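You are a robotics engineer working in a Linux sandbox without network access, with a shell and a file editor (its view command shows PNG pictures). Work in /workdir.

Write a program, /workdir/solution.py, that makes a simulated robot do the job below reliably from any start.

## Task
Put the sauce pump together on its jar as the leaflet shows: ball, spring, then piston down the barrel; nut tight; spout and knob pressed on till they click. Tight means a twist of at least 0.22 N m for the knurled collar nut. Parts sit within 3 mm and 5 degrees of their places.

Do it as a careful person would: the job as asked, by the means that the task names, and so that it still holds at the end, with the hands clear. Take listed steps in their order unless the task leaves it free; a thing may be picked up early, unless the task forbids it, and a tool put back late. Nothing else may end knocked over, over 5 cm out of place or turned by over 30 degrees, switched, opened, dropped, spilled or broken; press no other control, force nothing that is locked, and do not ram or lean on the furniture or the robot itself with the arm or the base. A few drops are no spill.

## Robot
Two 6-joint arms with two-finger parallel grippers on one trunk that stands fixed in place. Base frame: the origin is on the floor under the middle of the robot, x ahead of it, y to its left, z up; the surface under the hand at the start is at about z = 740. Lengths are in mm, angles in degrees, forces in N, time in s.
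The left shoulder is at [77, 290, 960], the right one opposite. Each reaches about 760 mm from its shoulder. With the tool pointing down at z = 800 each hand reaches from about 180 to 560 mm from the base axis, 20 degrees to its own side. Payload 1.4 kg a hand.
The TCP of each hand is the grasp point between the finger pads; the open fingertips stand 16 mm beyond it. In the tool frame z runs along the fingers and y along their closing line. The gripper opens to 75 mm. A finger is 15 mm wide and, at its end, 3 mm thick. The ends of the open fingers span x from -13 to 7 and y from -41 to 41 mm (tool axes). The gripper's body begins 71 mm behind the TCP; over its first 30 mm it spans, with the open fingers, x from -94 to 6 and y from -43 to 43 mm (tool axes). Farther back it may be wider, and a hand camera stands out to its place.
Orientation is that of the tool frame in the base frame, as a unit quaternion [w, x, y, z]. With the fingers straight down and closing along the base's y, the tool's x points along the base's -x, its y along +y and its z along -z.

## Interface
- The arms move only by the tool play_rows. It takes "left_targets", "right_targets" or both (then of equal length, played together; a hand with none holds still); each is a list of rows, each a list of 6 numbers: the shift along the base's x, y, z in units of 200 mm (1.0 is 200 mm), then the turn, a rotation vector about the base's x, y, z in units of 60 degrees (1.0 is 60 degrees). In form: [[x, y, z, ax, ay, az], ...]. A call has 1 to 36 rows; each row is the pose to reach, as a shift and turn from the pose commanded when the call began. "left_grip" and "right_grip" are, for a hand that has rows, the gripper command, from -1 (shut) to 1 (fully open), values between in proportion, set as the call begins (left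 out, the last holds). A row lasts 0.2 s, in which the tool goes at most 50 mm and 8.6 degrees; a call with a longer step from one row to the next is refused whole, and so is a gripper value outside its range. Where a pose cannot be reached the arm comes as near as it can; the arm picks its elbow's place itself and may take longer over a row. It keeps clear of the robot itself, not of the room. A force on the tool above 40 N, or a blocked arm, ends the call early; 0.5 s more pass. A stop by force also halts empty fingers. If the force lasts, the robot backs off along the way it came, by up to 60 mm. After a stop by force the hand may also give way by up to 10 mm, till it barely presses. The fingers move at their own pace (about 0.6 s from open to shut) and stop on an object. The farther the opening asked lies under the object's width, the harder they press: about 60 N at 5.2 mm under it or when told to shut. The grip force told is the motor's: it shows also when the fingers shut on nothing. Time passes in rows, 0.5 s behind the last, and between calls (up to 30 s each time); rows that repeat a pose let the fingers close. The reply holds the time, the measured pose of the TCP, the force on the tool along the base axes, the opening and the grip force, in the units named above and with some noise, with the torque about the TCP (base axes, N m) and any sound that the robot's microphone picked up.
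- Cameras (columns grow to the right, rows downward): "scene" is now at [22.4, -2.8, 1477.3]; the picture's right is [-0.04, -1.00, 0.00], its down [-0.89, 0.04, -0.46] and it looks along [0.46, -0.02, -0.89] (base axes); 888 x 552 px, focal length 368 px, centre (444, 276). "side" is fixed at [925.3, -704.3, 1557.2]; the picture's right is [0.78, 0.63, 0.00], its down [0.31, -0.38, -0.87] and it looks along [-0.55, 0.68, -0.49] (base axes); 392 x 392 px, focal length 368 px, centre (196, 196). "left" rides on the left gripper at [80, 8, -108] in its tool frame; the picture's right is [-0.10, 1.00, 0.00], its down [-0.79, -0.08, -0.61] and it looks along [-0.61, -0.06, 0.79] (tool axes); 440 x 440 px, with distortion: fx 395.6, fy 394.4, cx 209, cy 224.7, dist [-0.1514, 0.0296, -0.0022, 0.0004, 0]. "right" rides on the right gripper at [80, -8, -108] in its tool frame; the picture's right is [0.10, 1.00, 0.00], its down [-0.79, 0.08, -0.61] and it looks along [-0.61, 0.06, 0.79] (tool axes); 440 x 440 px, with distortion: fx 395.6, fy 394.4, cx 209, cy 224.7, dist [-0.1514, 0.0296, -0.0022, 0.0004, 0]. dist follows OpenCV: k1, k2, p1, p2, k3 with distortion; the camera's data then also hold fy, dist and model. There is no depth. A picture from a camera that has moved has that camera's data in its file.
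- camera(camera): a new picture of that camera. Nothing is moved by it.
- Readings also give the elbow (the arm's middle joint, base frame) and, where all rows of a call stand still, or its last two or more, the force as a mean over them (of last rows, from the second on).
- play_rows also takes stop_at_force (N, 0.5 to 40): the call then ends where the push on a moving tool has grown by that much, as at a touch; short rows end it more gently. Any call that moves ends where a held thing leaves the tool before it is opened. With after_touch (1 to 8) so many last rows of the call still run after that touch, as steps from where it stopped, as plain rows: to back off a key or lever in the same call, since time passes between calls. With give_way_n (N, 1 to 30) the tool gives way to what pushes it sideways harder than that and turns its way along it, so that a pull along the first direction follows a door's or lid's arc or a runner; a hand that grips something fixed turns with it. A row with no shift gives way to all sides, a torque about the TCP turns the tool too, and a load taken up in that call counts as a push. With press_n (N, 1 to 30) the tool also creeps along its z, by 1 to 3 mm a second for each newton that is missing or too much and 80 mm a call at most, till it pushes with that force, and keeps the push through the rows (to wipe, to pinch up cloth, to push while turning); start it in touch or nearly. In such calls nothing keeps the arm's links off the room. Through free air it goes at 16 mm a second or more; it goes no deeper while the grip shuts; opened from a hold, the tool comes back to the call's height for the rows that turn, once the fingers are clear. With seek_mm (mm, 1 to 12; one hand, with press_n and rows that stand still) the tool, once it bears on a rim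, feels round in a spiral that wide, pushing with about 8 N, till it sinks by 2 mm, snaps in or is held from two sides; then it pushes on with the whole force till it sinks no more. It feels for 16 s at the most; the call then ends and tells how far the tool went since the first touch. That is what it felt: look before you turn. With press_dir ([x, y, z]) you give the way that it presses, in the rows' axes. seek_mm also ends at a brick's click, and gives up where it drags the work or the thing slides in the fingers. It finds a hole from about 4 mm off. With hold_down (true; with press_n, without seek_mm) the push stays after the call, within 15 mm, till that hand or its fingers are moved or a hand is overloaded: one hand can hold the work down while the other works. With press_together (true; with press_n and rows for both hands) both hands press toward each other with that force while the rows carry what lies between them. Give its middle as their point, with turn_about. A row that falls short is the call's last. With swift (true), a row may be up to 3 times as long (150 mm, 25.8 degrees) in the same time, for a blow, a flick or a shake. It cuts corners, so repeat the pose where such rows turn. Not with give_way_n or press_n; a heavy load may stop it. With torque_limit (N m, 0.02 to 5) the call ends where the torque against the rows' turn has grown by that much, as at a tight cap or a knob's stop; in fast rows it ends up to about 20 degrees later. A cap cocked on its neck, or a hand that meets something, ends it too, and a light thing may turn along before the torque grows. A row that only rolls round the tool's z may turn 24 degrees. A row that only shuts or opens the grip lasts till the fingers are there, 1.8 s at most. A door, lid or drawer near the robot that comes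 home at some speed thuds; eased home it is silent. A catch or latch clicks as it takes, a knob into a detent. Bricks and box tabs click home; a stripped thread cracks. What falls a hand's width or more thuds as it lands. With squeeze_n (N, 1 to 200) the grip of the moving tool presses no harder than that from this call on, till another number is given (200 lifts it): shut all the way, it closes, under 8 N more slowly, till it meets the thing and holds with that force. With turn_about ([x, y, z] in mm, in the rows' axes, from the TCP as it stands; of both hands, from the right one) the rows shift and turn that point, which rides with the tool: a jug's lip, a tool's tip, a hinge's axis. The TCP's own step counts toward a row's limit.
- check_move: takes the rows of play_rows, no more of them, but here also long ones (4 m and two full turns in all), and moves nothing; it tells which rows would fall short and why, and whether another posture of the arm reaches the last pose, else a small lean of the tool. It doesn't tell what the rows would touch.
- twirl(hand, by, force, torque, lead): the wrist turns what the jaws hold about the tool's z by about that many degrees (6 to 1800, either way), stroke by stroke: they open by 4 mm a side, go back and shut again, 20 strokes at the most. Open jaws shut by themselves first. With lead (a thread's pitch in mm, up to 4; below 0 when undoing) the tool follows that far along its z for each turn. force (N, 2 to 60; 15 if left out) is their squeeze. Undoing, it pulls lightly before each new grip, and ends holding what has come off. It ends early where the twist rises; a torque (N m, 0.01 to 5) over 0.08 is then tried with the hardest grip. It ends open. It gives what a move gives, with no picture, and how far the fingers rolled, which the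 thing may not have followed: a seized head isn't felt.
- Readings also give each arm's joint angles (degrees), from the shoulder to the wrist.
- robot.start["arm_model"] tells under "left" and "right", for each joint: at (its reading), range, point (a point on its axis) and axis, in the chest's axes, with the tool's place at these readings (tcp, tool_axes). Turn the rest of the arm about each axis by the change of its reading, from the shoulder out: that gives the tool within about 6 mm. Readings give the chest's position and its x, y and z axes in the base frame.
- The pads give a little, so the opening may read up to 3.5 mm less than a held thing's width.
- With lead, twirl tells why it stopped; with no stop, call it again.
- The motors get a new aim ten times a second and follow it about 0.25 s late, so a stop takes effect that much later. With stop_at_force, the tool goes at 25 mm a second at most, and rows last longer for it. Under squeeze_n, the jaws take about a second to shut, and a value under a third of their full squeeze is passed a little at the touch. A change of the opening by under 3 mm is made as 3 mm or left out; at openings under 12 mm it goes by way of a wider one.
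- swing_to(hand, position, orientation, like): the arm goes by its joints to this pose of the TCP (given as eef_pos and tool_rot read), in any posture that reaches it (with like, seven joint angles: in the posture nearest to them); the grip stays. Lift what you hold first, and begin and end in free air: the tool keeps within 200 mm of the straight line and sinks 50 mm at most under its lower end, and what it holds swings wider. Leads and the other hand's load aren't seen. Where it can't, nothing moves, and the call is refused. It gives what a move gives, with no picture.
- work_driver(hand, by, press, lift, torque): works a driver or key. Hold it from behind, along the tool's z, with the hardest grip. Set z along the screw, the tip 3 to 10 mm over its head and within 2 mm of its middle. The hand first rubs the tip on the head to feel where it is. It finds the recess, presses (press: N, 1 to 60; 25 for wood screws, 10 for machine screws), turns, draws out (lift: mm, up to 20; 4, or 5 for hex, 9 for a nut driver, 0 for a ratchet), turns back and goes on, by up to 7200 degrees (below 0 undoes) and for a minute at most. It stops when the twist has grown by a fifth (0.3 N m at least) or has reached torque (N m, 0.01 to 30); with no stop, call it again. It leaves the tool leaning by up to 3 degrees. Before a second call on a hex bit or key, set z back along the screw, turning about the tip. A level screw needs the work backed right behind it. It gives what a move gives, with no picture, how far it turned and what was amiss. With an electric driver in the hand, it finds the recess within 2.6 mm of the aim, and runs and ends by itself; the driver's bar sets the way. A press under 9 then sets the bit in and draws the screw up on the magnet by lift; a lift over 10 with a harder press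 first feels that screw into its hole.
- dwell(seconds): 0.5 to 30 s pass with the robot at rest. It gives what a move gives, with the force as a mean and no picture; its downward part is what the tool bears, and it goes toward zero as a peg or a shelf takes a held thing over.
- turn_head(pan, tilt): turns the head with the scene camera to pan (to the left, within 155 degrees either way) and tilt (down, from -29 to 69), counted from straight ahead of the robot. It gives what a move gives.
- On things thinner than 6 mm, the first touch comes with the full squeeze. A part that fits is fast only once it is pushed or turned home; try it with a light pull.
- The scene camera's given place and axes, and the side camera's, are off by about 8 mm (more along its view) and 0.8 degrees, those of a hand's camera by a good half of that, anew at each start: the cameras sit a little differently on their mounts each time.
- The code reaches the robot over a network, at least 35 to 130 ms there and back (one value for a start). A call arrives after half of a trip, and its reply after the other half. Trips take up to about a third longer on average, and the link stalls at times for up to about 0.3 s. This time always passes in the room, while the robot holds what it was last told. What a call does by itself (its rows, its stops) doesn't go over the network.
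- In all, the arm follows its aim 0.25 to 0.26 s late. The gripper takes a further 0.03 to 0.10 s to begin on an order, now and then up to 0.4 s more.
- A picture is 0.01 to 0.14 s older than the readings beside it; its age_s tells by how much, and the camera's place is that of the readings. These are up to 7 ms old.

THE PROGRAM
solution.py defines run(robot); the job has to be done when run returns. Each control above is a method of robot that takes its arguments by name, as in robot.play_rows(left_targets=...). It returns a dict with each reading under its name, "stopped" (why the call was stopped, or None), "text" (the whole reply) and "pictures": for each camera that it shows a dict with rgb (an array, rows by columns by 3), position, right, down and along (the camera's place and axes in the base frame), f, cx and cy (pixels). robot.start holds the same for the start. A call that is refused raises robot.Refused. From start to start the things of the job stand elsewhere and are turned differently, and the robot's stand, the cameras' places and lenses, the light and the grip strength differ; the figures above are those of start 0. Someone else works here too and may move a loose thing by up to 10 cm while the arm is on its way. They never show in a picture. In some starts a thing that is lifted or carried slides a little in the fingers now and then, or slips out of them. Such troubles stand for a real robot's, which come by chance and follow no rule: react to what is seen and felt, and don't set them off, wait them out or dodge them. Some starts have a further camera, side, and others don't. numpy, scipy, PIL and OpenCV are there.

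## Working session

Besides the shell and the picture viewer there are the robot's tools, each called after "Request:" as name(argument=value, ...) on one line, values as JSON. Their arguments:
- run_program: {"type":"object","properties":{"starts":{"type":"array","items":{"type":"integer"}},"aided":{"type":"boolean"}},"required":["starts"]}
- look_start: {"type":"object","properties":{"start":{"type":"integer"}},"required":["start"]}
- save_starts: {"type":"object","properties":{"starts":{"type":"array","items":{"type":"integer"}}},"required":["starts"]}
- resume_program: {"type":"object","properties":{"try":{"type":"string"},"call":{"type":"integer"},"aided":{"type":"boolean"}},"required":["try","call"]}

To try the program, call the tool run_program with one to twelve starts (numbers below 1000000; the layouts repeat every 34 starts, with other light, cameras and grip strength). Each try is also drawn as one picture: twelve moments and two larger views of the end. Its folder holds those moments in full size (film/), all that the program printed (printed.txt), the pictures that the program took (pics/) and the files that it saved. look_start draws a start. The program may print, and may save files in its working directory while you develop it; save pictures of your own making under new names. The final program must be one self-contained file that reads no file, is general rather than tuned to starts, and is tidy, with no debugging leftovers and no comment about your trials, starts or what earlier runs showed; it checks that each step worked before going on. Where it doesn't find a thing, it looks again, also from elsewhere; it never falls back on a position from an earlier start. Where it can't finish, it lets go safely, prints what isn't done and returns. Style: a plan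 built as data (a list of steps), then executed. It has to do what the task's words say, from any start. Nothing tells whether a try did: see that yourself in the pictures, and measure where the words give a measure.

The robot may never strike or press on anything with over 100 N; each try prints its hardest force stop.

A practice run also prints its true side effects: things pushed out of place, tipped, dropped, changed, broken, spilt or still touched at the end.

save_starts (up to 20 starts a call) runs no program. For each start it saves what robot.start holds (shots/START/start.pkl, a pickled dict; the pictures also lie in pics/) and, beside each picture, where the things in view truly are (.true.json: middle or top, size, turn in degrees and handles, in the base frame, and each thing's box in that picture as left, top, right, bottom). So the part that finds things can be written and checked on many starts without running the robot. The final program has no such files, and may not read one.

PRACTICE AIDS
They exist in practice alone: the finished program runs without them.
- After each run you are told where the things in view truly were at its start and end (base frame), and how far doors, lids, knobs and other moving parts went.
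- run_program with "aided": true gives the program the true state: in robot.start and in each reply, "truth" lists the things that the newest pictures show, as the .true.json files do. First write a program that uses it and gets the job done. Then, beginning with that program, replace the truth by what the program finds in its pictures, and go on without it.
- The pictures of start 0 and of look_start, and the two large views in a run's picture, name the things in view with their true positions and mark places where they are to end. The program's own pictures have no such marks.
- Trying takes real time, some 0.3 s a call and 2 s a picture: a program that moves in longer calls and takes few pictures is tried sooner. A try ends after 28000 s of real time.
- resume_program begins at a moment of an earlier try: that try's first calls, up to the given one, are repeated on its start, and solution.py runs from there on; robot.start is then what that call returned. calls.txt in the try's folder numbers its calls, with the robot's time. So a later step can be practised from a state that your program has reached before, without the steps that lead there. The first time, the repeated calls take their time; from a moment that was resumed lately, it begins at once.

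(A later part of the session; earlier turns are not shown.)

```bash
cd /workdir && cat src/f_rig.py src/h_eyes.py src/e_belief.py
```

```text
# ---------------------------------------------------------------- moving the arms

ROW_UNITS = np.array([200.0] * 3 + [60.0] * 3)
# Shaking the joints by this much, ever less, frees them from their friction.
SHAKE = 0.85 * np.array([1, 1, -1, 1, 1, 1])
JOINT_STIFFNESS = np.array([80.0, 80, 80, 10, 10, 10])  # N m per radian
OTHER = {"left": "right", "right": "left"}


def paced(hand, path, speed):
    """Rows along a path of motor angles, at most speed mm each, gentle at both ends."""
    dense = np.vstack([np.linspace(a, b, 16, endpoint=False) for a, b in zip(path, path[1:])] + [path[-1]])
    T = forward(hand, dense)
    steps = difference(T[1:], T[:-1])
    cost = np.max([norm(steps[:, :3]), 5.8 * norm(steps[:, 3:]), 4.0 * np.abs(np.diff(dense, axis=0)).max(1)], 0)
    run = np.r_[0, np.cumsum(cost + 1e-6)]
    count = int(run[-1] / speed + 2.5) if run[-1] > speed / 2 else 1
    pace = np.minimum(np.minimum(np.arange(count) + 1, count - np.arange(count)), 3)
    marks = np.cumsum(pace) / pace.sum() * run[-1]
    return np.stack([np.interp(marks, run, column) for column in dense.T], -1)


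class Rig:
    """The robot's controls, with the poses last commanded and the estimate kept up to date."""

    def __init__(self, robot):
        self.robot, self.reply = robot, dict(robot.start)
        self.belief = Belief(robot.start)
        self.aim = {hand: reading_pose(robot.start, hand) for hand in BASES}
        self.adrift = set()  # hands whose command is only roughly known since a stop
        self.opening = {hand: OPEN for hand in BASES}  # before the fingers were last shut
        self.sounds = []

    def gap(self, hand):
        return float(self.reply[hand + "_finger_gap"])

    def force(self, hand):
        return np.array(self.reply[hand + "_ft_force"], float)

    def twist(self, hand):
        return float(self.reply[hand + "_moment"][2])

    def squeeze(self, hand):
        return float(self.reply[hand + "_finger_force"])

    def commanded(self, hand):
        return solve(hand, self.aim[hand])[0]

    def take(self, reply):
        self.reply.update(reply)
        self.sounds += [line for line in reply["text"].splitlines() if "heard" in line]
        for hand in BASES:
            self.belief.follow(hand, reading_pose(reply, hand))

    def rows(self, hand, motors):
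        rows = difference(forward(hand, motors), self.aim[hand])
        for before, turn in zip(rows[:, 3:], rows[1:, 3:]):
            if norm(turn - before) > 180:
                turn -= 360 * unit(turn)
        return {hand + "_targets": (rows / ROW_UNITS).tolist()}

    def allows(self, hand, motors):
        """Whether the robot's own check passes these rows."""
        some = np.unique(np.linspace(0, len(motors) - 1, 36).astype(int))
        return "fall short" not in self.robot.check_move(**self.rows(hand, motors[some]))["text"]

    def play(self, hand, motors, grip=None, **options):
        """Plays rows of motor angles, and fails if they are stopped."""
        if grip is not None:
            self.opening[hand] = grip or self.opening[hand]
            options[hand + "_grip"] = float(np.clip(2 * grip / OPEN - 1, -1, 1))
        for first in range(0, len(motors), 20):
            part = np.asarray(motors[first:first + 20])
            try:
                reply = self.robot.play_rows(**self.rows(hand, part), **options)
            except self.robot.Refused as refusal:
                raise Failed(f"a move of the {hand} arm was refused: {refusal}") from None
            self.take(reply)
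            stop = reply["stopped"] or ("out of reach" if "out of reach" in reply["text"] else None)
            if stop:
                self.aim[hand] = reading_pose(reply, hand)
                self.adrift.add(hand)
                raise Failed(f"the {hand} arm was stopped: {stop}")
            self.aim[hand] = forward(hand, part[-1])

    def go(self, hand, path, speed=42, hold=1, **options):
        """Follows a path of motor angles."""
        rows = paced(hand, [self.commanded(hand), *path], speed)
        self.play(hand, [*rows] + [rows[-1]] * hold, **options)

    def line(self, hand, T, start=None):
        """Motor angles along the straight way to the tool pose T."""
        start = self.belief.arm_at(hand, self.commanded(hand))[2] if start is None else start
        delta = difference(T, start)
        shares = np.linspace(0, 1, int(norm(delta[:3]) / 12) + 2)[1:]
        motors, room = self.belief.motors_for(hand, np.array([nudged(start, t * delta) for t in shares]))
        if room.min() < -1:
            raise Failed(f"the {hand} arm does not reach")
        return motors

    def rise(self, hand, height, speed=14, **options):
        """Goes straight up, as far as the arm reaches."""
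        T = self.belief.tool(hand)
        heights = np.linspace(0, height, 9)[1:]
        path = []
        for h in heights:
            motors, room = self.belief.motors_for(hand, shifted(T, h * UP))
            if room < 0:
                break
            path.append(motors)
        if path:
            self.go(hand, path, speed, **options)

    @staticmethod
    def shake(motors, size=1.0):
        return [motors + share * SHAKE for share in [*np.linspace(size, 0, 9) * (-1) ** np.arange(9), 0]]

    def settle(self, hand, T, within=0.6, point=(0.0, 0.0, 0.0), by_way_of=None):
        """Brings the tool, in free air, to T, and its point (tool frame) exactly so."""
        aim = T
        for _ in range(5):
            path, speed = (self.line(hand, aim), 25) if by_way_of is None else (by_way_of, 42)
            rows, by_way_of = paced(hand, [self.commanded(hand), *path], speed), None
            self.play(hand, [*rows[:-1], *self.shake(rows[-1])])
            self.belief.links[hand] = self.belief.motors[hand]
            if hand in self.adrift:
                self.adrift.remove(hand)
                self.aim[hand] = reading_pose(self.reply, hand)
            miss = difference(self.belief.tool(hand) @ pose(p=point), T @ pose(p=point))
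            if norm(miss[:3] * [1, 1, 0.6]) < within and norm(miss[3:]) < 0.7:
                return
            aim = shifted(aim, -0.5 * np.clip(miss[:3], -3, 3))

    def set_gap(self, hand, gap, squeeze=None):
        options = {} if squeeze is None else {"squeeze_n": squeeze}
        self.play(hand, [self.commanded(hand)], grip=gap, **options)

    def pushing(self, hand, motors, point, force):
        """The motor angles that make the soft arm, held at these, press down at a point."""
        points, axes, _ = self.belief.arm_at(hand, motors)
        torques = np.cross(axes, (point - points) / 1000) @ (-force * UP)
        return motors + torques / JOINT_STIFFNESS / RAD


# ---------------------------------------------------------------- looking

# Things in the order in which they are matched: the plainest first.
TRACKED = ["jar", "lid", "board", "nut", "ring", "barrel", "bush", "spout", "piston", "knob",
           "tee", "peg", "spring", "ball", "leaflet"]


def bar(a, b, radius):
    """Corners of a square bar from a to b."""
    return carry(pose(turn_onto(UP, unit(b - a)), a), box((-radius, -radius, -radius),
                                                          (radius, radius, norm(b - a) + radius)))


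def fit_noise(picture, shape, T):
    """What no fit can be sure of: most of all its distance, which follows from its size."""
    centre = place_of(T, shape.middle)
    along = np.r_[centre * 0.3 / min(shape.size, shape.width, 80), 0, 0, 0]
    return FIT_NOISE * max(1, centre[2] / 200) ** 2 + np.outer(along, along)


class Eyes:
    """Takes pictures and matches the things in them to the estimate."""

    def __init__(self, rig, space):
        self.rig, self.space, self.belief = rig, space, rig.belief
        self.sure = set()  # the things that have been made sure of
        self.gains, self.picture = {}, None
        self.finger_fits = {hand: 0 for hand in BASES}

    def turn_head(self, pan, tilt):
        self.rig.take(self.rig.robot.turn_head(pan=pan, tilt=tilt))
        self.belief.forget("scene")

    def shoot(self, camera):
        data = self.rig.robot.camera(camera=camera)["pictures"][camera]
        picture = Picture(camera, data, self.gains.get(camera))
        self.gains[camera] = picture.gain
        if camera in BASES:
            self.belief.follow(camera, camera_pose(data) @ inverse(self.belief.nominal_mount[camera]))
            self.fit_fingers(picture)
        elif camera not in self.belief.value:
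            T = camera_pose(data)
            axes = in_axes(T[:3, :3])
            self.belief.put(camera, T, axes @ spread_of(6, 12, 0.7, 0.7) @ axes.T)
        self.mask_robot(picture)
        self.picture = picture
        return picture

    def fit_fingers(self, picture):
        hand = picture.camera
        if self.rig.gap(hand) > 20 and not self.space.load(hand) and self.finger_fits[hand] < 8:
            fit = self.match(picture, hand + " fingers", Fingers(self.rig.gap(hand)), ())
            self.finger_fits[hand] += fit is not None and fit.accepted

    def mask_robot(self, picture):
        into_camera = inverse(self.belief.where(picture.camera))
        for hand in BASES:
            points, axes, T = self.belief.arm_at(hand, self.belief.links[hand])
            pieces = [carry(T, piece) for piece in gripper_pieces(self.rig.gap(hand))]
            if hand == picture.camera:
                pieces = pieces[:6]
            else:
                bones = skeleton(points, axes)
                pieces += [bar(a, b, 38) for a, b in zip(bones, bones[1:])]
            for piece in pieces:
                picture.block(carry(into_camera, piece), 3)
        if picture.camera not in BASES:
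            picture.block(carry(into_camera, box((-50, -450, 700), (146, 450, 868))), 4)

    def hiders(self, name, camera):
        """The other things that may stand before this one, in the camera's frame."""
        into_camera = inverse(self.belief.where(camera))
        return [(SHAPES[other], into_camera @ self.belief.where(other))
                for other in self.space.things() if other not in (name, "board")]

    def match(self, picture, key, shape, others, least=0.55):
        """Fits one thing and, if the fit is good, takes it into the estimate."""
        expected, H = self.belief.relative(key, picture.camera)
        noise = fit_noise(picture, shape, expected) + LOOSE_FIT.get(key, 0.0)
        fit = fit_shape(picture, shape, expected, H @ self.belief.P @ H.T + noise, others)
        if fit is not None and fit.matched > least and fit.surprise < 28:
            self.belief.update(H, difference(fit.T, expected), fit.information, noise)
            fit.accepted = True
        return fit

    def in_sight(self, picture, name):
        """What share of a thing's outline the picture should show."""
        shape = SHAPES[name]
        T = inverse(self.belief.where(picture.camera)) @ self.belief.where(name)
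        centre = place_of(T, shape.middle)
        half = picture.size / 2 / picture.focal
        if centre[2] < 30 or np.any(np.abs(centre[:2]) > 1.1 * half * centre[2] + shape.radius):
            return 0.0
        if shape.radius * picture.focal[0] / centre[2] < 4.5:
            return 0.0
        view = View(picture, shape, T, self.hiders(name, picture.camera))
        return view.share() if len(view.rows) >= 10 else 0.0

    def track(self, picture, names, least=0.55):
        """The fits of those of the things that the picture shows well enough."""
        fits = {}
        for name in names:
            if name in self.belief.value and self.in_sight(picture, name) > LEAST_SHARE.get(name, 0.25):
                fit = self.match(picture, name, SHAPES[name], self.hiders(name, picture.camera), least)
                if fit is not None:
                    fits[name] = fit
        return fits

    def agreement(self, picture, name):
        """What share of a thing's edges can be matched; the estimate stays as it is."""
        fit = self.track(picture, [name], np.inf).get(name)
        return fit.matched if fit else 0.0

    @staticmethod
    def sees(fits, name):
        return name in fits and fits[name].accepted

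    def look(self, camera, without=None):
        """Takes a picture and matches the things made sure of."""
        return self.track(self.shoot(camera), [name for name in TRACKED if name in self.sure - {without}])

    def viewpoints(self, hand, point, near, far, radius=40.0, other_arm=None, apart=None, pitch=45.0,
                   floor=0.0):
        """Motor angles, best first, from which a hand's camera sees what is round a point.

        other_arm lists postures of the other arm to keep clear of; the view should
        cross the direction apart, and look down by about pitch; the tool stays above floor.
        """
        belief, space = self.belief, self.space
        mount = belief.value[hand]
        turns = np.array(list(itertools.product(
            heading(point - BASES[hand]) + np.arange(-90, 91, 15), (-20, 0, 15, 30, 45, 60),
            (0, -40, 40, -80, 80), np.linspace(near, far, 5))))
        R = about(2, turns[:, 0]) @ about(1, -turns[:, 1]) @ about(2, turns[:, 2]) @ DOWN
        ray = mount[:3, :3] @ unit([0.0, -0.16, 1.0])
        T = pose(R, point - (R @ (mount[:3, 3] + turns[:, 3:] * ray)[..., None])[..., 0])
        motors, room = belief.motors_for(hand, T)
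        sight = R @ ray
        cost = ((turns[:, 3] - near) / 60 + np.abs(90 - angle_between(sight, -UP) - pitch) / 25
                + np.maximum(10 - room, 0) / 5 + np.abs(motors - belief.motors[hand]).sum(1) / 250)
        if apart is not None:
            cost += 2 * np.abs(unit(sight[:, :2]) @ unit(apart[:2])) ** 2
        order = np.argsort(cost)
        order = order[(room[order] > 3) & (T[order, 2, 3] > floor)]
        arms = [o for q in other_arm or [None] for o in space.arm_obstacles(OTHER[hand], q)]
        obstacles, clouds = space.obstacles(hand) + arms, gripper_clouds(OPEN) + space.load(hand)
        for some in np.array_split(order, len(order) // 40 + 1):
            some = some[space.clearance(hand, motors[some], clouds, obstacles) > 16] if len(some) else some
            for i in some:
                line = point - np.outer(np.arange(radius + 10, turns[i, 3], 8), sight[i])
                if min(shape.distance(carry(inverse(X), line)).min() for shape, X, _ in obstacles) > 9:
                    yield motors[i]


LEAST_SHARE = {"board": 0.06, "jar": 0.2, "leaflet": 0.4, "piston": 0.1, "barrel": 0.12, "lid": 0.2}
# How much less than their edges some things' fits are to be trusted.
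LOOSE_FIT = {"ball": spread_of(1.5, 3, 0.1, 0.1), "spring": spread_of(0.35, 0.8, 0.5, 0.5),
             "piston": spread_of(0.15, 0.4, 0.35, 0.35),
             "leaflet": spread_of(4, 4, 1, 1), "board": spread_of(0.4, 0.4, 0.1, 0.1)}


# ---------------------------------------------------------------- the estimate

MOUNT_TURN = {"left": [-28.46, -31.36, 91.77], "right": [-30.575, -27.726, 81.12]}
JOINT_OFFSETS = np.array([0.5, 0.5, 0.45, 3.0, 2.2, 1.8])
FLEX = np.array([0.0, 0.04, 0.045, 0.55, 0.82, 0.0])        # degrees per N m
FLEX_SPREAD = np.array([0.0, 0.015, 0.015, 0.2, 0.15, 0.0])
BACKLASH = np.array([0.14, 0.0, 0.0, 0.0, 0.02, 0.06])
PLAY = np.array([0.07, 0.03, 0.04, 0.09, 0.09, 0.08])
BASE_ERROR = np.array([0.0, 0.0, 0.0, 0.0, -1.0, 0.0])
# The readings are trimmed to be about right at the fingertips, so an offset in
# the wrist comes with a contrary one of the arm's base.
TRIM = np.zeros((6, 6))
TRIM[[0, 2, 1, 5], [3, 3, 4, 4]] = 4.2, -0.65, -0.8, -0.3
FIT_NOISE = np.diag(np.square([0.12] * 3 + [0.08] * 3))


def spread_of(xy, z, tilt, spin):
    return np.diag(np.square([xy, xy, z, tilt, tilt, spin]).astype(float))


def moved_to(origin, point):
    """Restates a nudge about origin as one about point."""
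    return np.block([[np.eye(3), -skew(point - origin) * RAD], [np.zeros((3, 3)), np.eye(3)]])


def in_axes(R):
    """Restates a nudge given in the axes R in their parent's axes."""
    return np.kron(np.eye(2), R)


class Belief:
    """Kalman filter over blocks of six numbers: joint errors, camera mounts, things' poses.

    A thing's pose is given in the frame of its holder: a tool, another thing or the base.
    """

    def __init__(self, start):
        self.keys, self.value, self.holder = [], {}, {}
        self.P = np.zeros((0, 0))
        self.motors, self.links, self.nominal_mount = {}, {}, {}
        for hand in BASES:
            tool = reading_pose(start, hand)
            self.motors[hand] = self.links[hand] = solve(hand, tool)[0]
            camera = inverse(tool) @ camera_pose(start["pictures"][hand])
            self.nominal_mount[hand] = pose(rot(MOUNT_TURN[hand]), camera[:3, 3])
            self.put((hand, "offset"), np.zeros(6), np.diag(JOINT_OFFSETS ** 2))
            follows = np.zeros((6, len(self.P)))
            follows[:, self.span((hand, "offset"))] = TRIM
            self.put((hand, "base"), BASE_ERROR, spread_of(3, 2.5, 0.45, 0.05), follows=follows)
            self.put((hand, "flex"), FLEX.copy(), np.diag(FLEX_SPREAD ** 2))
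            self.put((hand, "play"), np.zeros(6), np.diag(PLAY ** 2))
            axes = in_axes(rot(MOUNT_TURN[hand]))
            self.put(hand, self.nominal_mount[hand], axes @ spread_of(3, 6, 0.4, 0.4) @ axes.T, hand)
            self.put(hand + " fingers", pose(), spread_of(0.25, 0.25, 0.05, 0.05), hand)

    def span(self, key):
        i = 6 * self.keys.index(key)
        return slice(i, i + 6)

    def put(self, key, value, spread, holder=None, follows=None):
        """Sets a block afresh; its error is follows @ (the state's error) plus spread."""
        if key not in self.keys:
            self.keys.append(key)
            self.P = np.pad(self.P, (0, 6))
        H = np.zeros((6, len(self.P)))
        if follows is not None:
            H[:, :follows.shape[1]] = follows
        rows, own = H @ self.P, H @ self.P @ H.T + spread
        s = self.span(key)
        self.P[s], self.P[:, s] = rows, rows.T
        self.P[s, s] = own
        self.value[key], self.holder[key] = value, holder

    def loosen(self, key, spread):
        s = self.span(key)
        self.P[s, s] += spread

    def follow(self, hand, tool_reading, via=()):
        """Takes in a new reading of an arm that went by way of the motor angles via."""
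        motors = solve(hand, tool_reading)[0]
        for q in [*via, motors]:
            self.links[hand] = np.clip(self.links[hand], q - BACKLASH, q + BACKLASH)
        keep = np.exp(-np.abs(motors - self.motors[hand]).sum() / 40)
        self.motors[hand] = motors
        follows = np.zeros((6, len(self.P)))
        follows[:, self.span((hand, "play"))] = keep * np.eye(6)
        self.put((hand, "play"), keep * self.value[hand, "play"],
                 (1 - keep ** 2) * np.diag(PLAY ** 2), follows=follows)

    def joint_error(self, hand, q):
        return (self.value[hand, "offset"] + self.value[hand, "play"]
                + self.value[hand, "flex"] * gravity_torques(hand, q))

    def base_error(self, hand):
        return nudged(pose(p=BASES[hand]), self.value[hand, "base"]) @ pose(p=-BASES[hand])

    def arm_at(self, hand, motors):
        """Points on the joints, their axes and the tool's pose, as they truly are."""
        points, axes, T = chain(hand, motors + self.joint_error(hand, motors))
        G = self.base_error(hand)
        return carry(G, points), axes @ G[:3, :3].T, G @ T

    def tool(self, hand):
        return self.arm_at(hand, self.links[hand])[2]

    def motors_for(self, hand, T):
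        """Motor angles that truly bring the tool to T, and their room to the joints' ends."""
        q, room = solve(hand, inverse(self.base_error(hand)) @ T)
        q = q - self.joint_error(hand, q - self.value[hand, "offset"])
        return q, np.minimum(room, room_of(q))

    def frame(self, holder):
        if holder is None:
            return pose()
        return self.tool(holder) if holder in BASES else self.where(holder)

    def where(self, key):
        return self.frame(self.holder[key]) @ self.value[key]

    def arm_jacobian(self, hand, point):
        points, axes, _ = self.arm_at(hand, self.links[hand])
        J = np.vstack([np.cross(axes, point - points).T * RAD, axes.T])
        H = np.zeros((6, len(self.P)))
        H[:, self.span((hand, "offset"))] = H[:, self.span((hand, "play"))] = J
        H[:, self.span((hand, "flex"))] = J * gravity_torques(hand, self.links[hand])
        H[:, self.span((hand, "base"))] = moved_to(BASES[hand], point)
        return H

    def frame_jacobian(self, holder, point):
        if holder is None:
            return np.zeros((6, len(self.P)))
        return self.arm_jacobian(holder, point) if holder in BASES else self.jacobian(holder, point)

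    def jacobian(self, key, point):
        """How the state's error nudges a thing, in base axes and about point."""
        H, F = self.frame_jacobian(self.holder[key], point), self.frame(self.holder[key])
        H[:, self.span(key)] = moved_to((F @ self.value[key])[:3, 3], point) @ in_axes(F[:3, :3])
        return H

    def relative(self, key, frame):
        """A thing's pose in the frame of another, and how the state's error nudges it there."""
        T, F = self.where(key), self.where(frame)
        H = in_axes(F[:3, :3].T) @ (self.jacobian(key, T[:3, 3]) - self.jacobian(frame, T[:3, 3]))
        return inverse(F) @ T, H

    def place(self, key, T, spread, like=None, holder=None):
        """Believes a thing to be at T (base frame), as surely as the thing like, plus spread."""
        H = self.frame_jacobian(None, T[:3, 3]) if like is None else self.jacobian(like, T[:3, 3])
        F = self.frame(holder)
        axes = in_axes(F[:3, :3].T)
        self.put(key, inverse(F) @ T, axes @ spread @ axes.T, holder,
                 axes @ (H - self.frame_jacobian(holder, T[:3, 3])))

    def forget(self, key):
        self.value.pop(key, None)

    def update(self, H, shift, information, noise):
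        """A fit moved the quantity H @ state by shift, from a prior widened by noise."""
        S = H @ self.P @ H.T + noise
        gain = self.P @ H.T @ np.linalg.inv(S)
        after = np.linalg.inv(np.linalg.inv(S) + information)
        self.P -= gain @ (S - after) @ gain.T
        self._shift(gain @ shift)

    def insist(self, H, residual, sigma):
        """Takes in that H @ (the state's error) is residual, give or take sigma."""
        gain = self.P @ H.T @ np.linalg.inv(H @ self.P @ H.T + np.diag(np.square(sigma)))
        self.P -= gain @ H @ self.P
        self._shift(gain @ residual)

    def _shift(self, deltas):
        self.P = (self.P + self.P.T) / 2
        for key, delta in zip(self.keys, deltas.reshape(-1, 6)):
            if key in self.value:
                value = self.value[key]
                self.value[key] = value + delta if value.ndim == 1 else nudged(value, delta)
```

```bash
cd /workdir && cat src/i_grasp.py src/c_parts.py
```

```text
# ---------------------------------------------------------------- grasps

@dataclass(frozen=True)
class Hold:
    """Where the pads may bear on a part (heights in its frame), and how hard."""
    width: float
    low: float
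    high: float
    squeeze: float
    cost: float = 0.0
    inset: float = 0.0  # how much farther than usual from the pads' edges it has to sit

    @property
    def middle(self):
        return (self.low + self.high) / 2 * UP


HOLDS = {
    "lid": [Hold(42.6, 14, 32, 60)],
    "barrel": [Hold(42, 100, 110, 45), Hold(32, 55, 85, 40, 2.0)],
    "ball": [Hold(15, 7.5, 7.5, 10)],
    "spring": [Hold(23, 42, 64, 18)],
    "piston": [Hold(12, 60, 84, 45)],
    "bush": [Hold(21, 12, 23, 40), Hold(41, 6.5, 11.2, 30, 1.0)],
    "nut": [Hold(55.8, 6, 31, 40)],
    "spout": [Hold(25.7, 6, 26, 60), Hold(9.6, 27.8, 36, 60, 0.8)],
    "knob": [Hold(35.8, 1, 14.5, 60)],
}
# Long parts that have tipped over are taken from the side.
SIDE_HOLDS = {
    "barrel": [Hold(42, 100, 110, 60), Hold(32, 72, 96, 50), Hold(32, 40, 64, 40), Hold(32, 8, 32, 50, 0.5)],
    "spring": [Hold(23, 40, 64, 18), Hold(23, 0, 24, 18)],
    "piston": [Hold(12, 58, 82, 50), Hold(12, 30, 54, 50), Hold(23.6, 1.5, 14, 50, 0.3)],
}
TURNING_HOLD = Hold(55.8, 6, 31, 20, inset=3.5)
LEANS = (0, 10, 20, 28, 35, 42, 52, 64, 76, 88, -15, -30, -45, -58, -72, -88)
SIDE_LEANS = (40, 46, 52, 58, 66, 76, 88, 102, 110, 117, 123, 129, 135, 140, 145)
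SIDE_SPINS = np.array([0.0, 5, -5, 10, -10, 15, -15, 21, -21, 28, -28, 45, -45, 70, -70])
SWINGS = (0, 18, -18, 35, -35)
FINGERTIP = np.array([(5.2, 0, 16), (-9, 0, 16)])
# The edges of a finger's pad in the tool frame: x * a + z * b stays under c.
PAD_EDGES = np.array([(0, 1, 16), (1, 0, 5.2), (-0.79, 0.61, 16.9), (0, -1, 14)])
SPINS = np.arange(0.0, 360, 12)
LONGEST_STROKE = 150.0
STOP_COST = 2.5
APPROACH = np.array([0.0, 12, 26, 40])


@dataclass(frozen=True)
class Grasp:
    hold: Hold
    T: np.ndarray  # the tool's pose in the part's frame
    cost: float
    spare: float = 22.0  # how much wider than the part the fingers open
    swing: float = 0.0   # how far the closing fingers swing a lying part round
    hand: str = None

    @property
    def opening(self):
        return min(self.hold.width + self.spare + 0.45 * abs(self.swing), OPEN)

    @property
    def ready(self):
        """The tool's pose in the part's frame before the fingers close."""
        R = rot(self.swing * np.cross(self.T[:3, 1], UP))
        return pose(R, self.hold.middle - R @ self.hold.middle) @ self.T


@dataclass(frozen=True)
class Seat:
    """Where a part is to be put, in the frame of its holder."""
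    holder: str
    T: np.ndarray
    mouth: float = 0.0        # how far above its seat the part first meets it
    spins: tuple = None       # the turns about its axis that will do; None for any
    least_drop: float = 0.0   # how far above its seat the fingers have to let go
    guide: str = None         # the thing whose tip it meets first, if that is not its holder
    facing: str = None        # the thing whose x axis it has to point along


def bearing(hold, T):
    """Heights along a hold, and how well each lies on the pads of tools at T (part's frame)."""
    heights = np.linspace(hold.low, hold.high, 25)
    on_pad = carry(inverse(T), np.outer(heights, UP))
    inside = np.min(PAD_EDGES[:, 2] - on_pad[..., ::2] @ PAD_EDGES[:, :2].T, -1)
    return heights, ramp(inside - hold.inset, 0.5, 4.5)


def rated(name, hold, T, cost, least=3.5):
    """The grasp with the cost of a short bearing added, as a list that is empty if it will not do."""
    length = max(hold.high - hold.low, 8)
    firmness = bearing(hold, T)[1].mean() * length
    own = cloud_clearance(gripper_clouds(hold.width + 4), T[None], [(SHAPES[name], pose(), 0.0)])
    if firmness < least or own[0] < 1.4:
        return []
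    return [Grasp(hold, T, hold.cost + cost + 11 / min(firmness, 14) - 11 / min(length, 14))]


@functools.lru_cache(None)
def grasps(name, *holds):
    """For each lean of the tool some grasps, from shallow to firm, cheapest first."""
    found = []
    spots = np.array(list(itertools.product(np.arange(-12, 6.0), [0], np.arange(-2, 24.0))))
    for hold, lean in itertools.product(holds or HOLDS[name], LEANS):
        R = about(1, -float(lean)) @ DOWN
        T = pose(R, hold.middle - spots @ R.T)
        firmness = bearing(hold, T)[1].mean(1) * max(hold.high - hold.low, 8)
        order = np.argsort(-carry(T, FINGERTIP)[..., 2].min(1) - 0.3 * firmness)
        for i in {order[np.argmax(firmness[order] >= level)] for level in (3.5, 5, 7, 10, 14)}:
            found += rated(name, hold, T[i], (lean / 35) ** 2 + 0.5 * (lean < 0))
    return sorted(found, key=lambda grasp: grasp.cost)


@functools.lru_cache(None)
def side_grasps(name):
    """For each hold and lean, grasps whose fingertips pass the part's axis by little, cheapest first."""
    families = []
    for hold, lean, flip in itertools.product(SIDE_HOLDS[name], SIDE_LEANS, (0.0, 180.0)):
        R, family = about(1, float(lean)) @ about(2, flip) @ DOWN, []
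        swing_cost = 0.08 if hold.high - hold.low > 20 else 0.25  # a short piece may wedge instead
        for depth in (4.0, 5.2, 6.5, 8.5):
            T = pose(R, [-depth - np.min(FINGERTIP @ R[0]), 0, 0])
            heights, weights = bearing(Hold(0, -40, 40, 0), T)
            T = shifted(T, hold.middle - heights @ weights / weights.sum() * UP)
            family += [replace(grasp, cost=grasp.cost + abs(swing) * swing_cost, spare=15, swing=swing)
                       for grasp in rated(name, hold, T, 1 + ((lean - 90) / 60) ** 2, 1.6) for swing in SWINGS]
        if family:
            families.append(sorted(family, key=lambda grasp: grasp.cost))
    return sorted(families, key=lambda family: family[0].cost)


def tipped(name, T):
    return name in LYING and 35 < tilt_of(T) < 145


def spun(T, spins, G):
    return T @ pose(about(2, np.asarray(spins, float))) @ G


class Planner:
    """Chooses the hand and the grasp with which a part can be both taken and put."""

    def __init__(self, space):
        self.space, self.belief = space, space.belief
        self.memo = {}

    def seat_pose(self, seat):
        T = self.belief.frame(seat.holder) @ seat.T
        if seat.facing:
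            T = T @ pose(about(2, heading(self.belief.where(seat.facing)[:3, 0] @ T[:3, :3])))
        return T

    def reach_cost(self, hand, tools, heights):
        """Grows as the joints near their ends and as the wrist twists."""
        motors, rooms = zip(*[self.belief.motors_for(hand, shifted(tools, h * UP)) for h in heights])
        lowest = carry(tools, np.vstack(gripper_pieces(20)))[..., 2].min(1) + min(heights)
        room = np.where(lowest > TABLE_Z - 3, np.min(rooms, 0), 0)
        twist = np.abs(motors[0][:, 4:]) @ [1 / 120, 1 / 300]
        return np.where(room > 2, np.maximum(14 - room, 0) ** 2 / 70 + twist, np.inf)

    def clearances(self, hand, tools, heights, gap, obstacles):
        """The least distance of an arm from things, its tool being at these heights over each pose."""
        clouds = gripper_clouds(gap)
        best = cloud_clearance(clouds[:2] + clouds[7:], shifted(tools, heights[0] * UP), obstacles)
        for h in heights:
            some = best > 0
            if some.any():
                motors = self.belief.motors_for(hand, shifted(tools[some], h * UP))[0]
                best[some] = np.minimum(best[some], self.space.clearance(hand, motors, clouds, obstacles))
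        return best

    def pick_costs(self, name, T, hand, grasp, spins):
        """What it costs to take the part at T with the grasp turned about its axis."""
        tools, others = spun(T, spins, grasp.ready), self.space.obstacles(without=(name,))
        cost, own = self.reach_cost(hand, tools, APPROACH[[0, -1]]), [(SHAPES[name], T, 0.0)]
        some = np.flatnonzero(cost < np.inf)
        if len(some) and SHAPES[name].turns:
            cost[some[cloud_clearance(gripper_clouds(grasp.hold.width + 4), tools[some], own) < 1.3]] = np.inf
            some = np.flatnonzero(cost < np.inf)
        if len(some):
            gaps = self.clearances(hand, tools[some], APPROACH[:3], grasp.opening, others + own)
            cost[some] += np.where(gaps > 1.2, np.maximum(5 - gaps, 0) ** 2 / 12, np.inf)
            some = np.flatnonzero(cost < np.inf)
        if len(some) and grasp.swing:
            swung = tools[some] @ inverse(grasp.T)
            cost[some[cloud_clearance([Cloud(SHAPES[name].points)], swung, others[1:]) < -1]] = np.inf
        return grasp.cost + cost

    def side_pick(self, name, T, hand, family):
        """The best of a family of grasps for a tipped part, turned about its axis, or None."""
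        best, spins = None, SIDE_SPINS + heading(T[2, :3])
        for grasp in family:
            if best is None or grasp.cost + 0.3 < best.cost:
                cost = self.pick_costs(name, T, hand, grasp, spins)
                if cost.min() < (best.cost if best else np.inf):
                    best = replace(grasp, T=spun(pose(), spins[cost.argmin()], grasp.T), cost=cost.min(), hand=hand)
        return best

    def put_costs(self, name, hand, hold, tools, seat):
        """Costs, and the heights above the seat at which the fingers have to let go."""
        cost = self.reach_cost(hand, tools, (seat.least_drop, seat.mouth + 14))
        obstacles = self.space.obstacles(without=(name,))
        drops = np.full(len(tools), np.inf)
        for drop in seat.least_drop + np.array([0.0, 1.5, 3, 5, 8, 12]):
            some = np.flatnonzero((cost < np.inf) & (drops == np.inf))
            for spare in (0, 12):
                if len(some):
                    some = some[self.clearances(hand, tools[some], [drop], hold.width + spare, obstacles) > 1]
            drops[some] = drop
        return cost + (drops - seat.least_drop) / 3, drops

    def best_put(self, name, grasp, seat):
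        """(cost, turn about the seat's axis, height at which to let go) for a grasp."""
        spins = SPINS if seat.spins is None else np.array(seat.spins, float)
        tools = spun(self.seat_pose(seat), spins, grasp.T)
        cost, drops = self.put_costs(name, grasp.hand, grasp.hold, tools, seat)
        return cost.min(), spins[cost.argmin()], drops[cost.argmin()]

    def remembered(self, key, work):
        if key not in self.memo:
            self.memo[key] = work()
        return self.memo[key]

    def from_above(self, name, T, grasp, hand, seat, limit):
        """The grasp turned about an upright part in the way that suits both ends best, or None."""
        spins = SPINS + (heading(T[2, :3]) if tilt_of(T) > 8 else 0.0)
        cost = self.remembered((id(grasp), hand, T.tobytes()),
                               lambda: self.pick_costs(name, T, hand, grasp, spins))
        spins, cost = spins[cost < limit], cost[cost < limit]
        if len(spins) == 0:
            return None
        if seat.spins is None:
            cost = cost + self.remembered((id(grasp), hand, seat.holder, seat.T.tobytes()),
                                          lambda: self.best_put(name, replace(grasp, hand=hand), seat)[0])
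        else:
            tools = [spun(self.seat_pose(seat), spins + spin, grasp.T) for spin in seat.spins]
            cost = cost + np.min([self.put_costs(name, hand, grasp.hold, t, seat)[0] for t in tools], 0)
        return replace(grasp, T=spun(pose(), spins[cost.argmin()], grasp.T), cost=cost.min(), hand=hand)

    def from_the_side(self, name, T, family, hand, seat, limit):
        """The grasp of a family that suits a tipped part best, with the cost of both ends, or None."""
        grasp = self.remembered((id(family), hand, T.tobytes()), lambda: self.side_pick(name, T, hand, family))
        if grasp is None or grasp.cost >= limit:
            return None
        return replace(grasp, cost=grasp.cost + self.best_put(name, grasp, seat)[0])

    def choose(self, name, T, seat, limit):
        """The best grasp for taking a part from the pose T to a seat, or None."""
        best = None
        take, kinds = (self.from_the_side, side_grasps(name)) if tipped(name, T) else (self.from_above, grasps(name))
        for kind, hand in itertools.product(kinds, BASES):
            if (kind[0] if tipped(name, T) else kind).cost + 0.2 >= limit:
                break
            grasp = take(name, T, kind, hand, seat, limit)
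            if grasp and grasp.cost < limit:
                best, limit = grasp, grasp.cost
        return best

    def free_spots(self, name, count):
        """Places on the board with room round them, best those that suit the arms at both ends."""
        grid = itertools.product(np.arange(-120, 121, 20), np.arange(-380, 381, 20), [0])
        spots = carry(self.belief.where("board"), list(grid))
        room = np.min([shape.distance(carry(inverse(X), spots + z * UP))
                       for shape, X, _ in self.space.obstacles(without=(name, "board"))[1:] for z in (10, 60)], 0)
        room = np.minimum(room, spots[:, 0] - 190) - SHAPES[name].radius
        ends = [self.belief.where(thing)[:3, 3] for thing in (name, "jar")]
        bases = [min(BASES.values(), key=lambda base: norm(base - end)) for end in ends]
        cost = sum(np.square((norm((spots - base)[:, :2]) - 370) / 70) for base in bases)
        cost = np.where(room > 12, cost + np.square(np.maximum(75 - room, 0) / 25), np.inf)
        chosen = []
        while len(chosen) < count and cost.min() < np.inf:
            chosen.append(spots[cost.argmin()])
            cost[norm(spots - chosen[-1]) < 70] = np.inf
        return chosen

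    def stopovers(self, name, lying):
        """Poses in which a part may be set down on its way: upright, then perhaps lying."""
        spots = self.remembered(name, lambda: self.free_spots(name, 4))
        for spot in spots:
            for yaw in np.arange(0.0, 360 / SHAPES[name].turns, 60) if SHAPES[name].turns else [0.0]:
                R = about(2, yaw) @ about(1, STANDING.get(name, 0.0))
                yield Seat(None, pose(R, spot - R[2] @ SHAPES[name].lowest(R) * UP),
                           spins=(0,) if SHAPES[name].turns else None)
        for spot, yaw in itertools.product(spots[:3], (180, 225, 135, 270, 90, 315, 45, 0)) if lying else ():
            R = about(2, float(yaw)) @ about(1, LYING[name])
            middle, low = R @ SHAPES[name].middle, R[2] @ SHAPES[name].lowest(R)
            yield Seat(None, pose(R, spot - [middle[0], middle[1], low - 0.3]))

    def best_way(self, name, T, seat, limit, stops):
        """(cost, first grasp, where that puts the part) with at most so many stopovers, or None."""
        direct = self.choose(name, T, seat, min(limit, 16.0))
        best, limit = ((direct.cost, direct, seat), direct.cost) if direct else (None, limit)
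        for stop in self.stopovers(name, stops > 1 and tipped(name, T)) if stops else ():
            if limit < STOP_COST + 1.5 + 3.5 * tipped(name, stop.T):
                break
            first = self.choose(name, T, stop, limit - STOP_COST - 0.5)
            rest = first and self.best_way(name, stop.T, seat, limit - first.cost - STOP_COST,
                                           int(tipped(name, stop.T)))
            if rest:
                best = first.cost + STOP_COST + rest[0], first, stop
                limit = best[0] - 1
        return best

    def next_move(self, name, seat):
        """(grasp, seat) for a part's next move: to its seat if that goes well, else to a stopover."""
        self.memo, T = {}, self.belief.where(name)
        best = self.best_way(name, T, seat, 36.0, 2 * (name != "ball"))
        if name == "spring" and tipped(name, T):
            T = T @ pose(about(0, 180.0), 2 * SHAPES[name].middle)
            other_end = self.best_way(name, T, seat, best[0] if best else 36.0, 2)
            if other_end:
                best = other_end
                self.belief.place(name, T, np.zeros((6, 6)), like=name)
        if best is None:
            raise Failed(f"no grasp takes the {name} to its place")
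        return best[1:]

    def next_stop(self, name, grasp, seat, planned):
        """For a part that is held: where it was to go if it can be put there, else a stopover."""
        self.memo, held = {}, replace(grasp, T=inverse(self.belief.value[name]))
        if planned and self.best_put(name, held, planned)[0] < np.inf:
            return planned
        stops = [stop for stop in self.stopovers(name, name in LYING)
                 if self.best_put(name, held, stop)[0] < np.inf]
        if not stops:
            raise Failed(f"the {name} cannot be put down as it is held")
        return next((stop for stop in stops[:8] if seat and self.choose(name, stop.T, seat, 16.0)), stops[0])

    def strokes(self, name, sinks):
        """(grasp, turns about its axis) with the longest way through which a hand can turn a part."""
        T, step = pose(p=self.belief.where(name)[:3, 3]), 6.0
        spins, best = np.arange(0, 360, step), (0, None, None)
        obstacles = self.space.obstacles(without=(name,))
        for grasp, hand in itertools.product(grasps(name, TURNING_HOLD), BASES):
            if LONGEST_STROKE - 25 * grasp.cost <= best[0]:
                break
            tools = spun(T, spins, grasp.T)
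            free = self.reach_cost(hand, tools, (-sinks, 0, 20)) < 2.2
            if free.any():
                free[free] = self.clearances(hand, tools[free], (-sinks, 0), OPEN, obstacles) > 1.5
            for run in np.split(np.arange(2 * len(spins)), np.flatnonzero(~np.tile(free, 2))):
                spare = max(0, len(run) - 2 - int(LONGEST_STROKE / step)) // 2
                run = run[1 + spare:len(run) - spare]
                worth = step * (len(run) - 1) - 25 * grasp.cost
                if len(run) > 5 and (best[1] is None or worth > best[0]):
                    best = worth, replace(grasp, hand=hand), step * run[::-1]
        if best[1] is None:
            raise Failed(f"no hand can turn the {name}")
        return best[1:]


# ---------------------------------------------------------------- the things

SHAPES = {
    "board": Shape(cylinder("green", 15, -10, 0, core=(135, 405), crease=(0, 1)), turns=1),
    "ring": Shape(Solid("white", [(17, 0, -1), (27, 0, 0), (27, 28), (18.5, 28, 0), (17, 26)])),
    "peg": Shape(Solid("white", [(0, 0), (8, 0, 0), (7.8, 18, 0), (6, 22), (0, 22)])),
    "tee": Shape(Solid("white", [(0, 0), (12, 0, 0), (7, 12.7, 0.3), (7, 18.5, -1), (0, 14.5)])),
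    "stand": Shape(
        Solid("steel", [(0, 0), (16, 0, 0), (13, 10, -1), (5, 10, -1), (5, 22, -1), (0, 22)]),
        cylinder("steel", 1, 0, 25.5, at=pose(p=[60, 0, 0]), core=(3, 11), crease=(0, 1)), turns=1),
    "leaflet": Shape(
        cylinder("white", 1, -2, 0, core=(150, 209), crease=(0, 1),
                 at=pose(about(1, -61.0), [73, 0, 132])), turns=1),
    "jar": Shape(
        Solid("steel", [(0, 16), (8, 16, -1), (8, 120), (4.2, 120, -1), (4.2, 16.5, -1), (0, 16.5)],
              core=(57, 42)),
        Solid("black", [(0, 16.5), (5.8, 16.5, -1), (5.8, 120, -1), (5.7, 120), (5.7, 18, -1), (0, 18)],
              core=(55.4, 40.4)),
        cylinder("black", 8, 0, 16, core=(56.8, 41.8)), turns=2),
    "lid": Shape(
        cylinder("steel", 8.5, 8, 12, core=(58.4, 43.4), crease=(0, 1)),
        Solid("steel", [(0.1, 0, -1), (5, 0, -1), (5, 8, -1), (0.1, 8, -1)], core=(55, 40)),
        Solid("steel", [(17, 12, -1), (22, 12, 0.3), (21, 32), (17.3, 32)]), turns=2),
    "barrel": Shape(
        Solid("white", [(4, 0, -1), (13, 0, 0), (16, 5, 0), (16, 100, 0), (21, 100, 0.5),
                        (21, 109.4, 0.7), (13.6, 110, 0.7), (13, 8, -1), (4, 4, -1)])),
    "ball": Shape(MirrorBall(7.5)),
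    "spring": Shape(cylinder("wire", 11.5, 0.5, 63.7, crease=(0, 0))),
    "piston": Shape(
        Solid("blue", [(0, 0), (10.7, 0, 0), (11.8, 1.5, 0), (11.8, 14), (0, 14)]),
        Solid("steel", [(0, 14), (6, 14, 0.5), (6, 84, 0), (4.5, 87, 0.5), (0, 87)])),
    "bush": Shape(
        Solid("yellow", [(6.3, 0), (12.3, 0, 0), (12.3, 6.5, 0), (20.4, 6.5, 0.3), (20.5, 11.2),
                         (10.4, 11.3, 0.5), (10.5, 22.8, 0.3), (9, 24.3, 0.3), (6.3, 24.3)])),
    "nut": Shape(
        Solid("black", [(23, 0), (27.7, 0, 0), (27.9, 31), (11.1, 31), (11.1, 27, -1), (23, 27, -1)])),
    "spout": Shape(
        Solid("white", [(6, 0, -1), (12.85, 0, 0.3), (12.85, 26.3), (5.2, 27.3, 0.5), (4.15, 35.9, 0.7), (0, 35.9),
                        (0, 14), (6, 14, -1)]),
        *tube("white", 5.1, [(11, 0, 19), (77.3, 0, 18.8), (83.9, 0, 16.8), (87.9, 0, 10.5), (91.9, 0, -2.55)]),
        turns=1),
    "knob": Shape(
        Solid("brown", [(5, 0), (17.7, 0, 0), (17.9, 14.2, 0.3), (15, 19.6, 0.5), (0, 19.6), (0, 10),
                        (5, 10, -1)])),
}

# What is fixed on the board, in the board's frame.
FIXTURES = {
    "ring": pose(p=[70, 150, 0]),
    "peg": pose(p=[-80, 245, 0]),
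    "tee": pose(p=[-80, 160, 0]),
    "stand": pose(about(2, -160.0), [90, -310, 0]),
}
# Parts that are kept on a fixture, and their pose on it.
KEPT = {"ball": ("tee", pose(p=[0, 0, 14.5])), "spout": ("stand", pose(p=[0, 0, 12.6]))}
# Off its stand, the spout rests on its nozzle and so is tilted.
STANDING = {"spout": -2.1}
# The tilt at which long parts lie on a level top.
LYING = {"barrel": 87.0, "spring": 90.0, "piston": 94.5}
# The height and radius of the two rims on which they then rest.
LYING_ON = {"barrel": [(5, 16), (100, 21)], "spring": [(2, 11.5), (62, 11.5)], "piston": [(14, 11.8), (84, 6)]}
```

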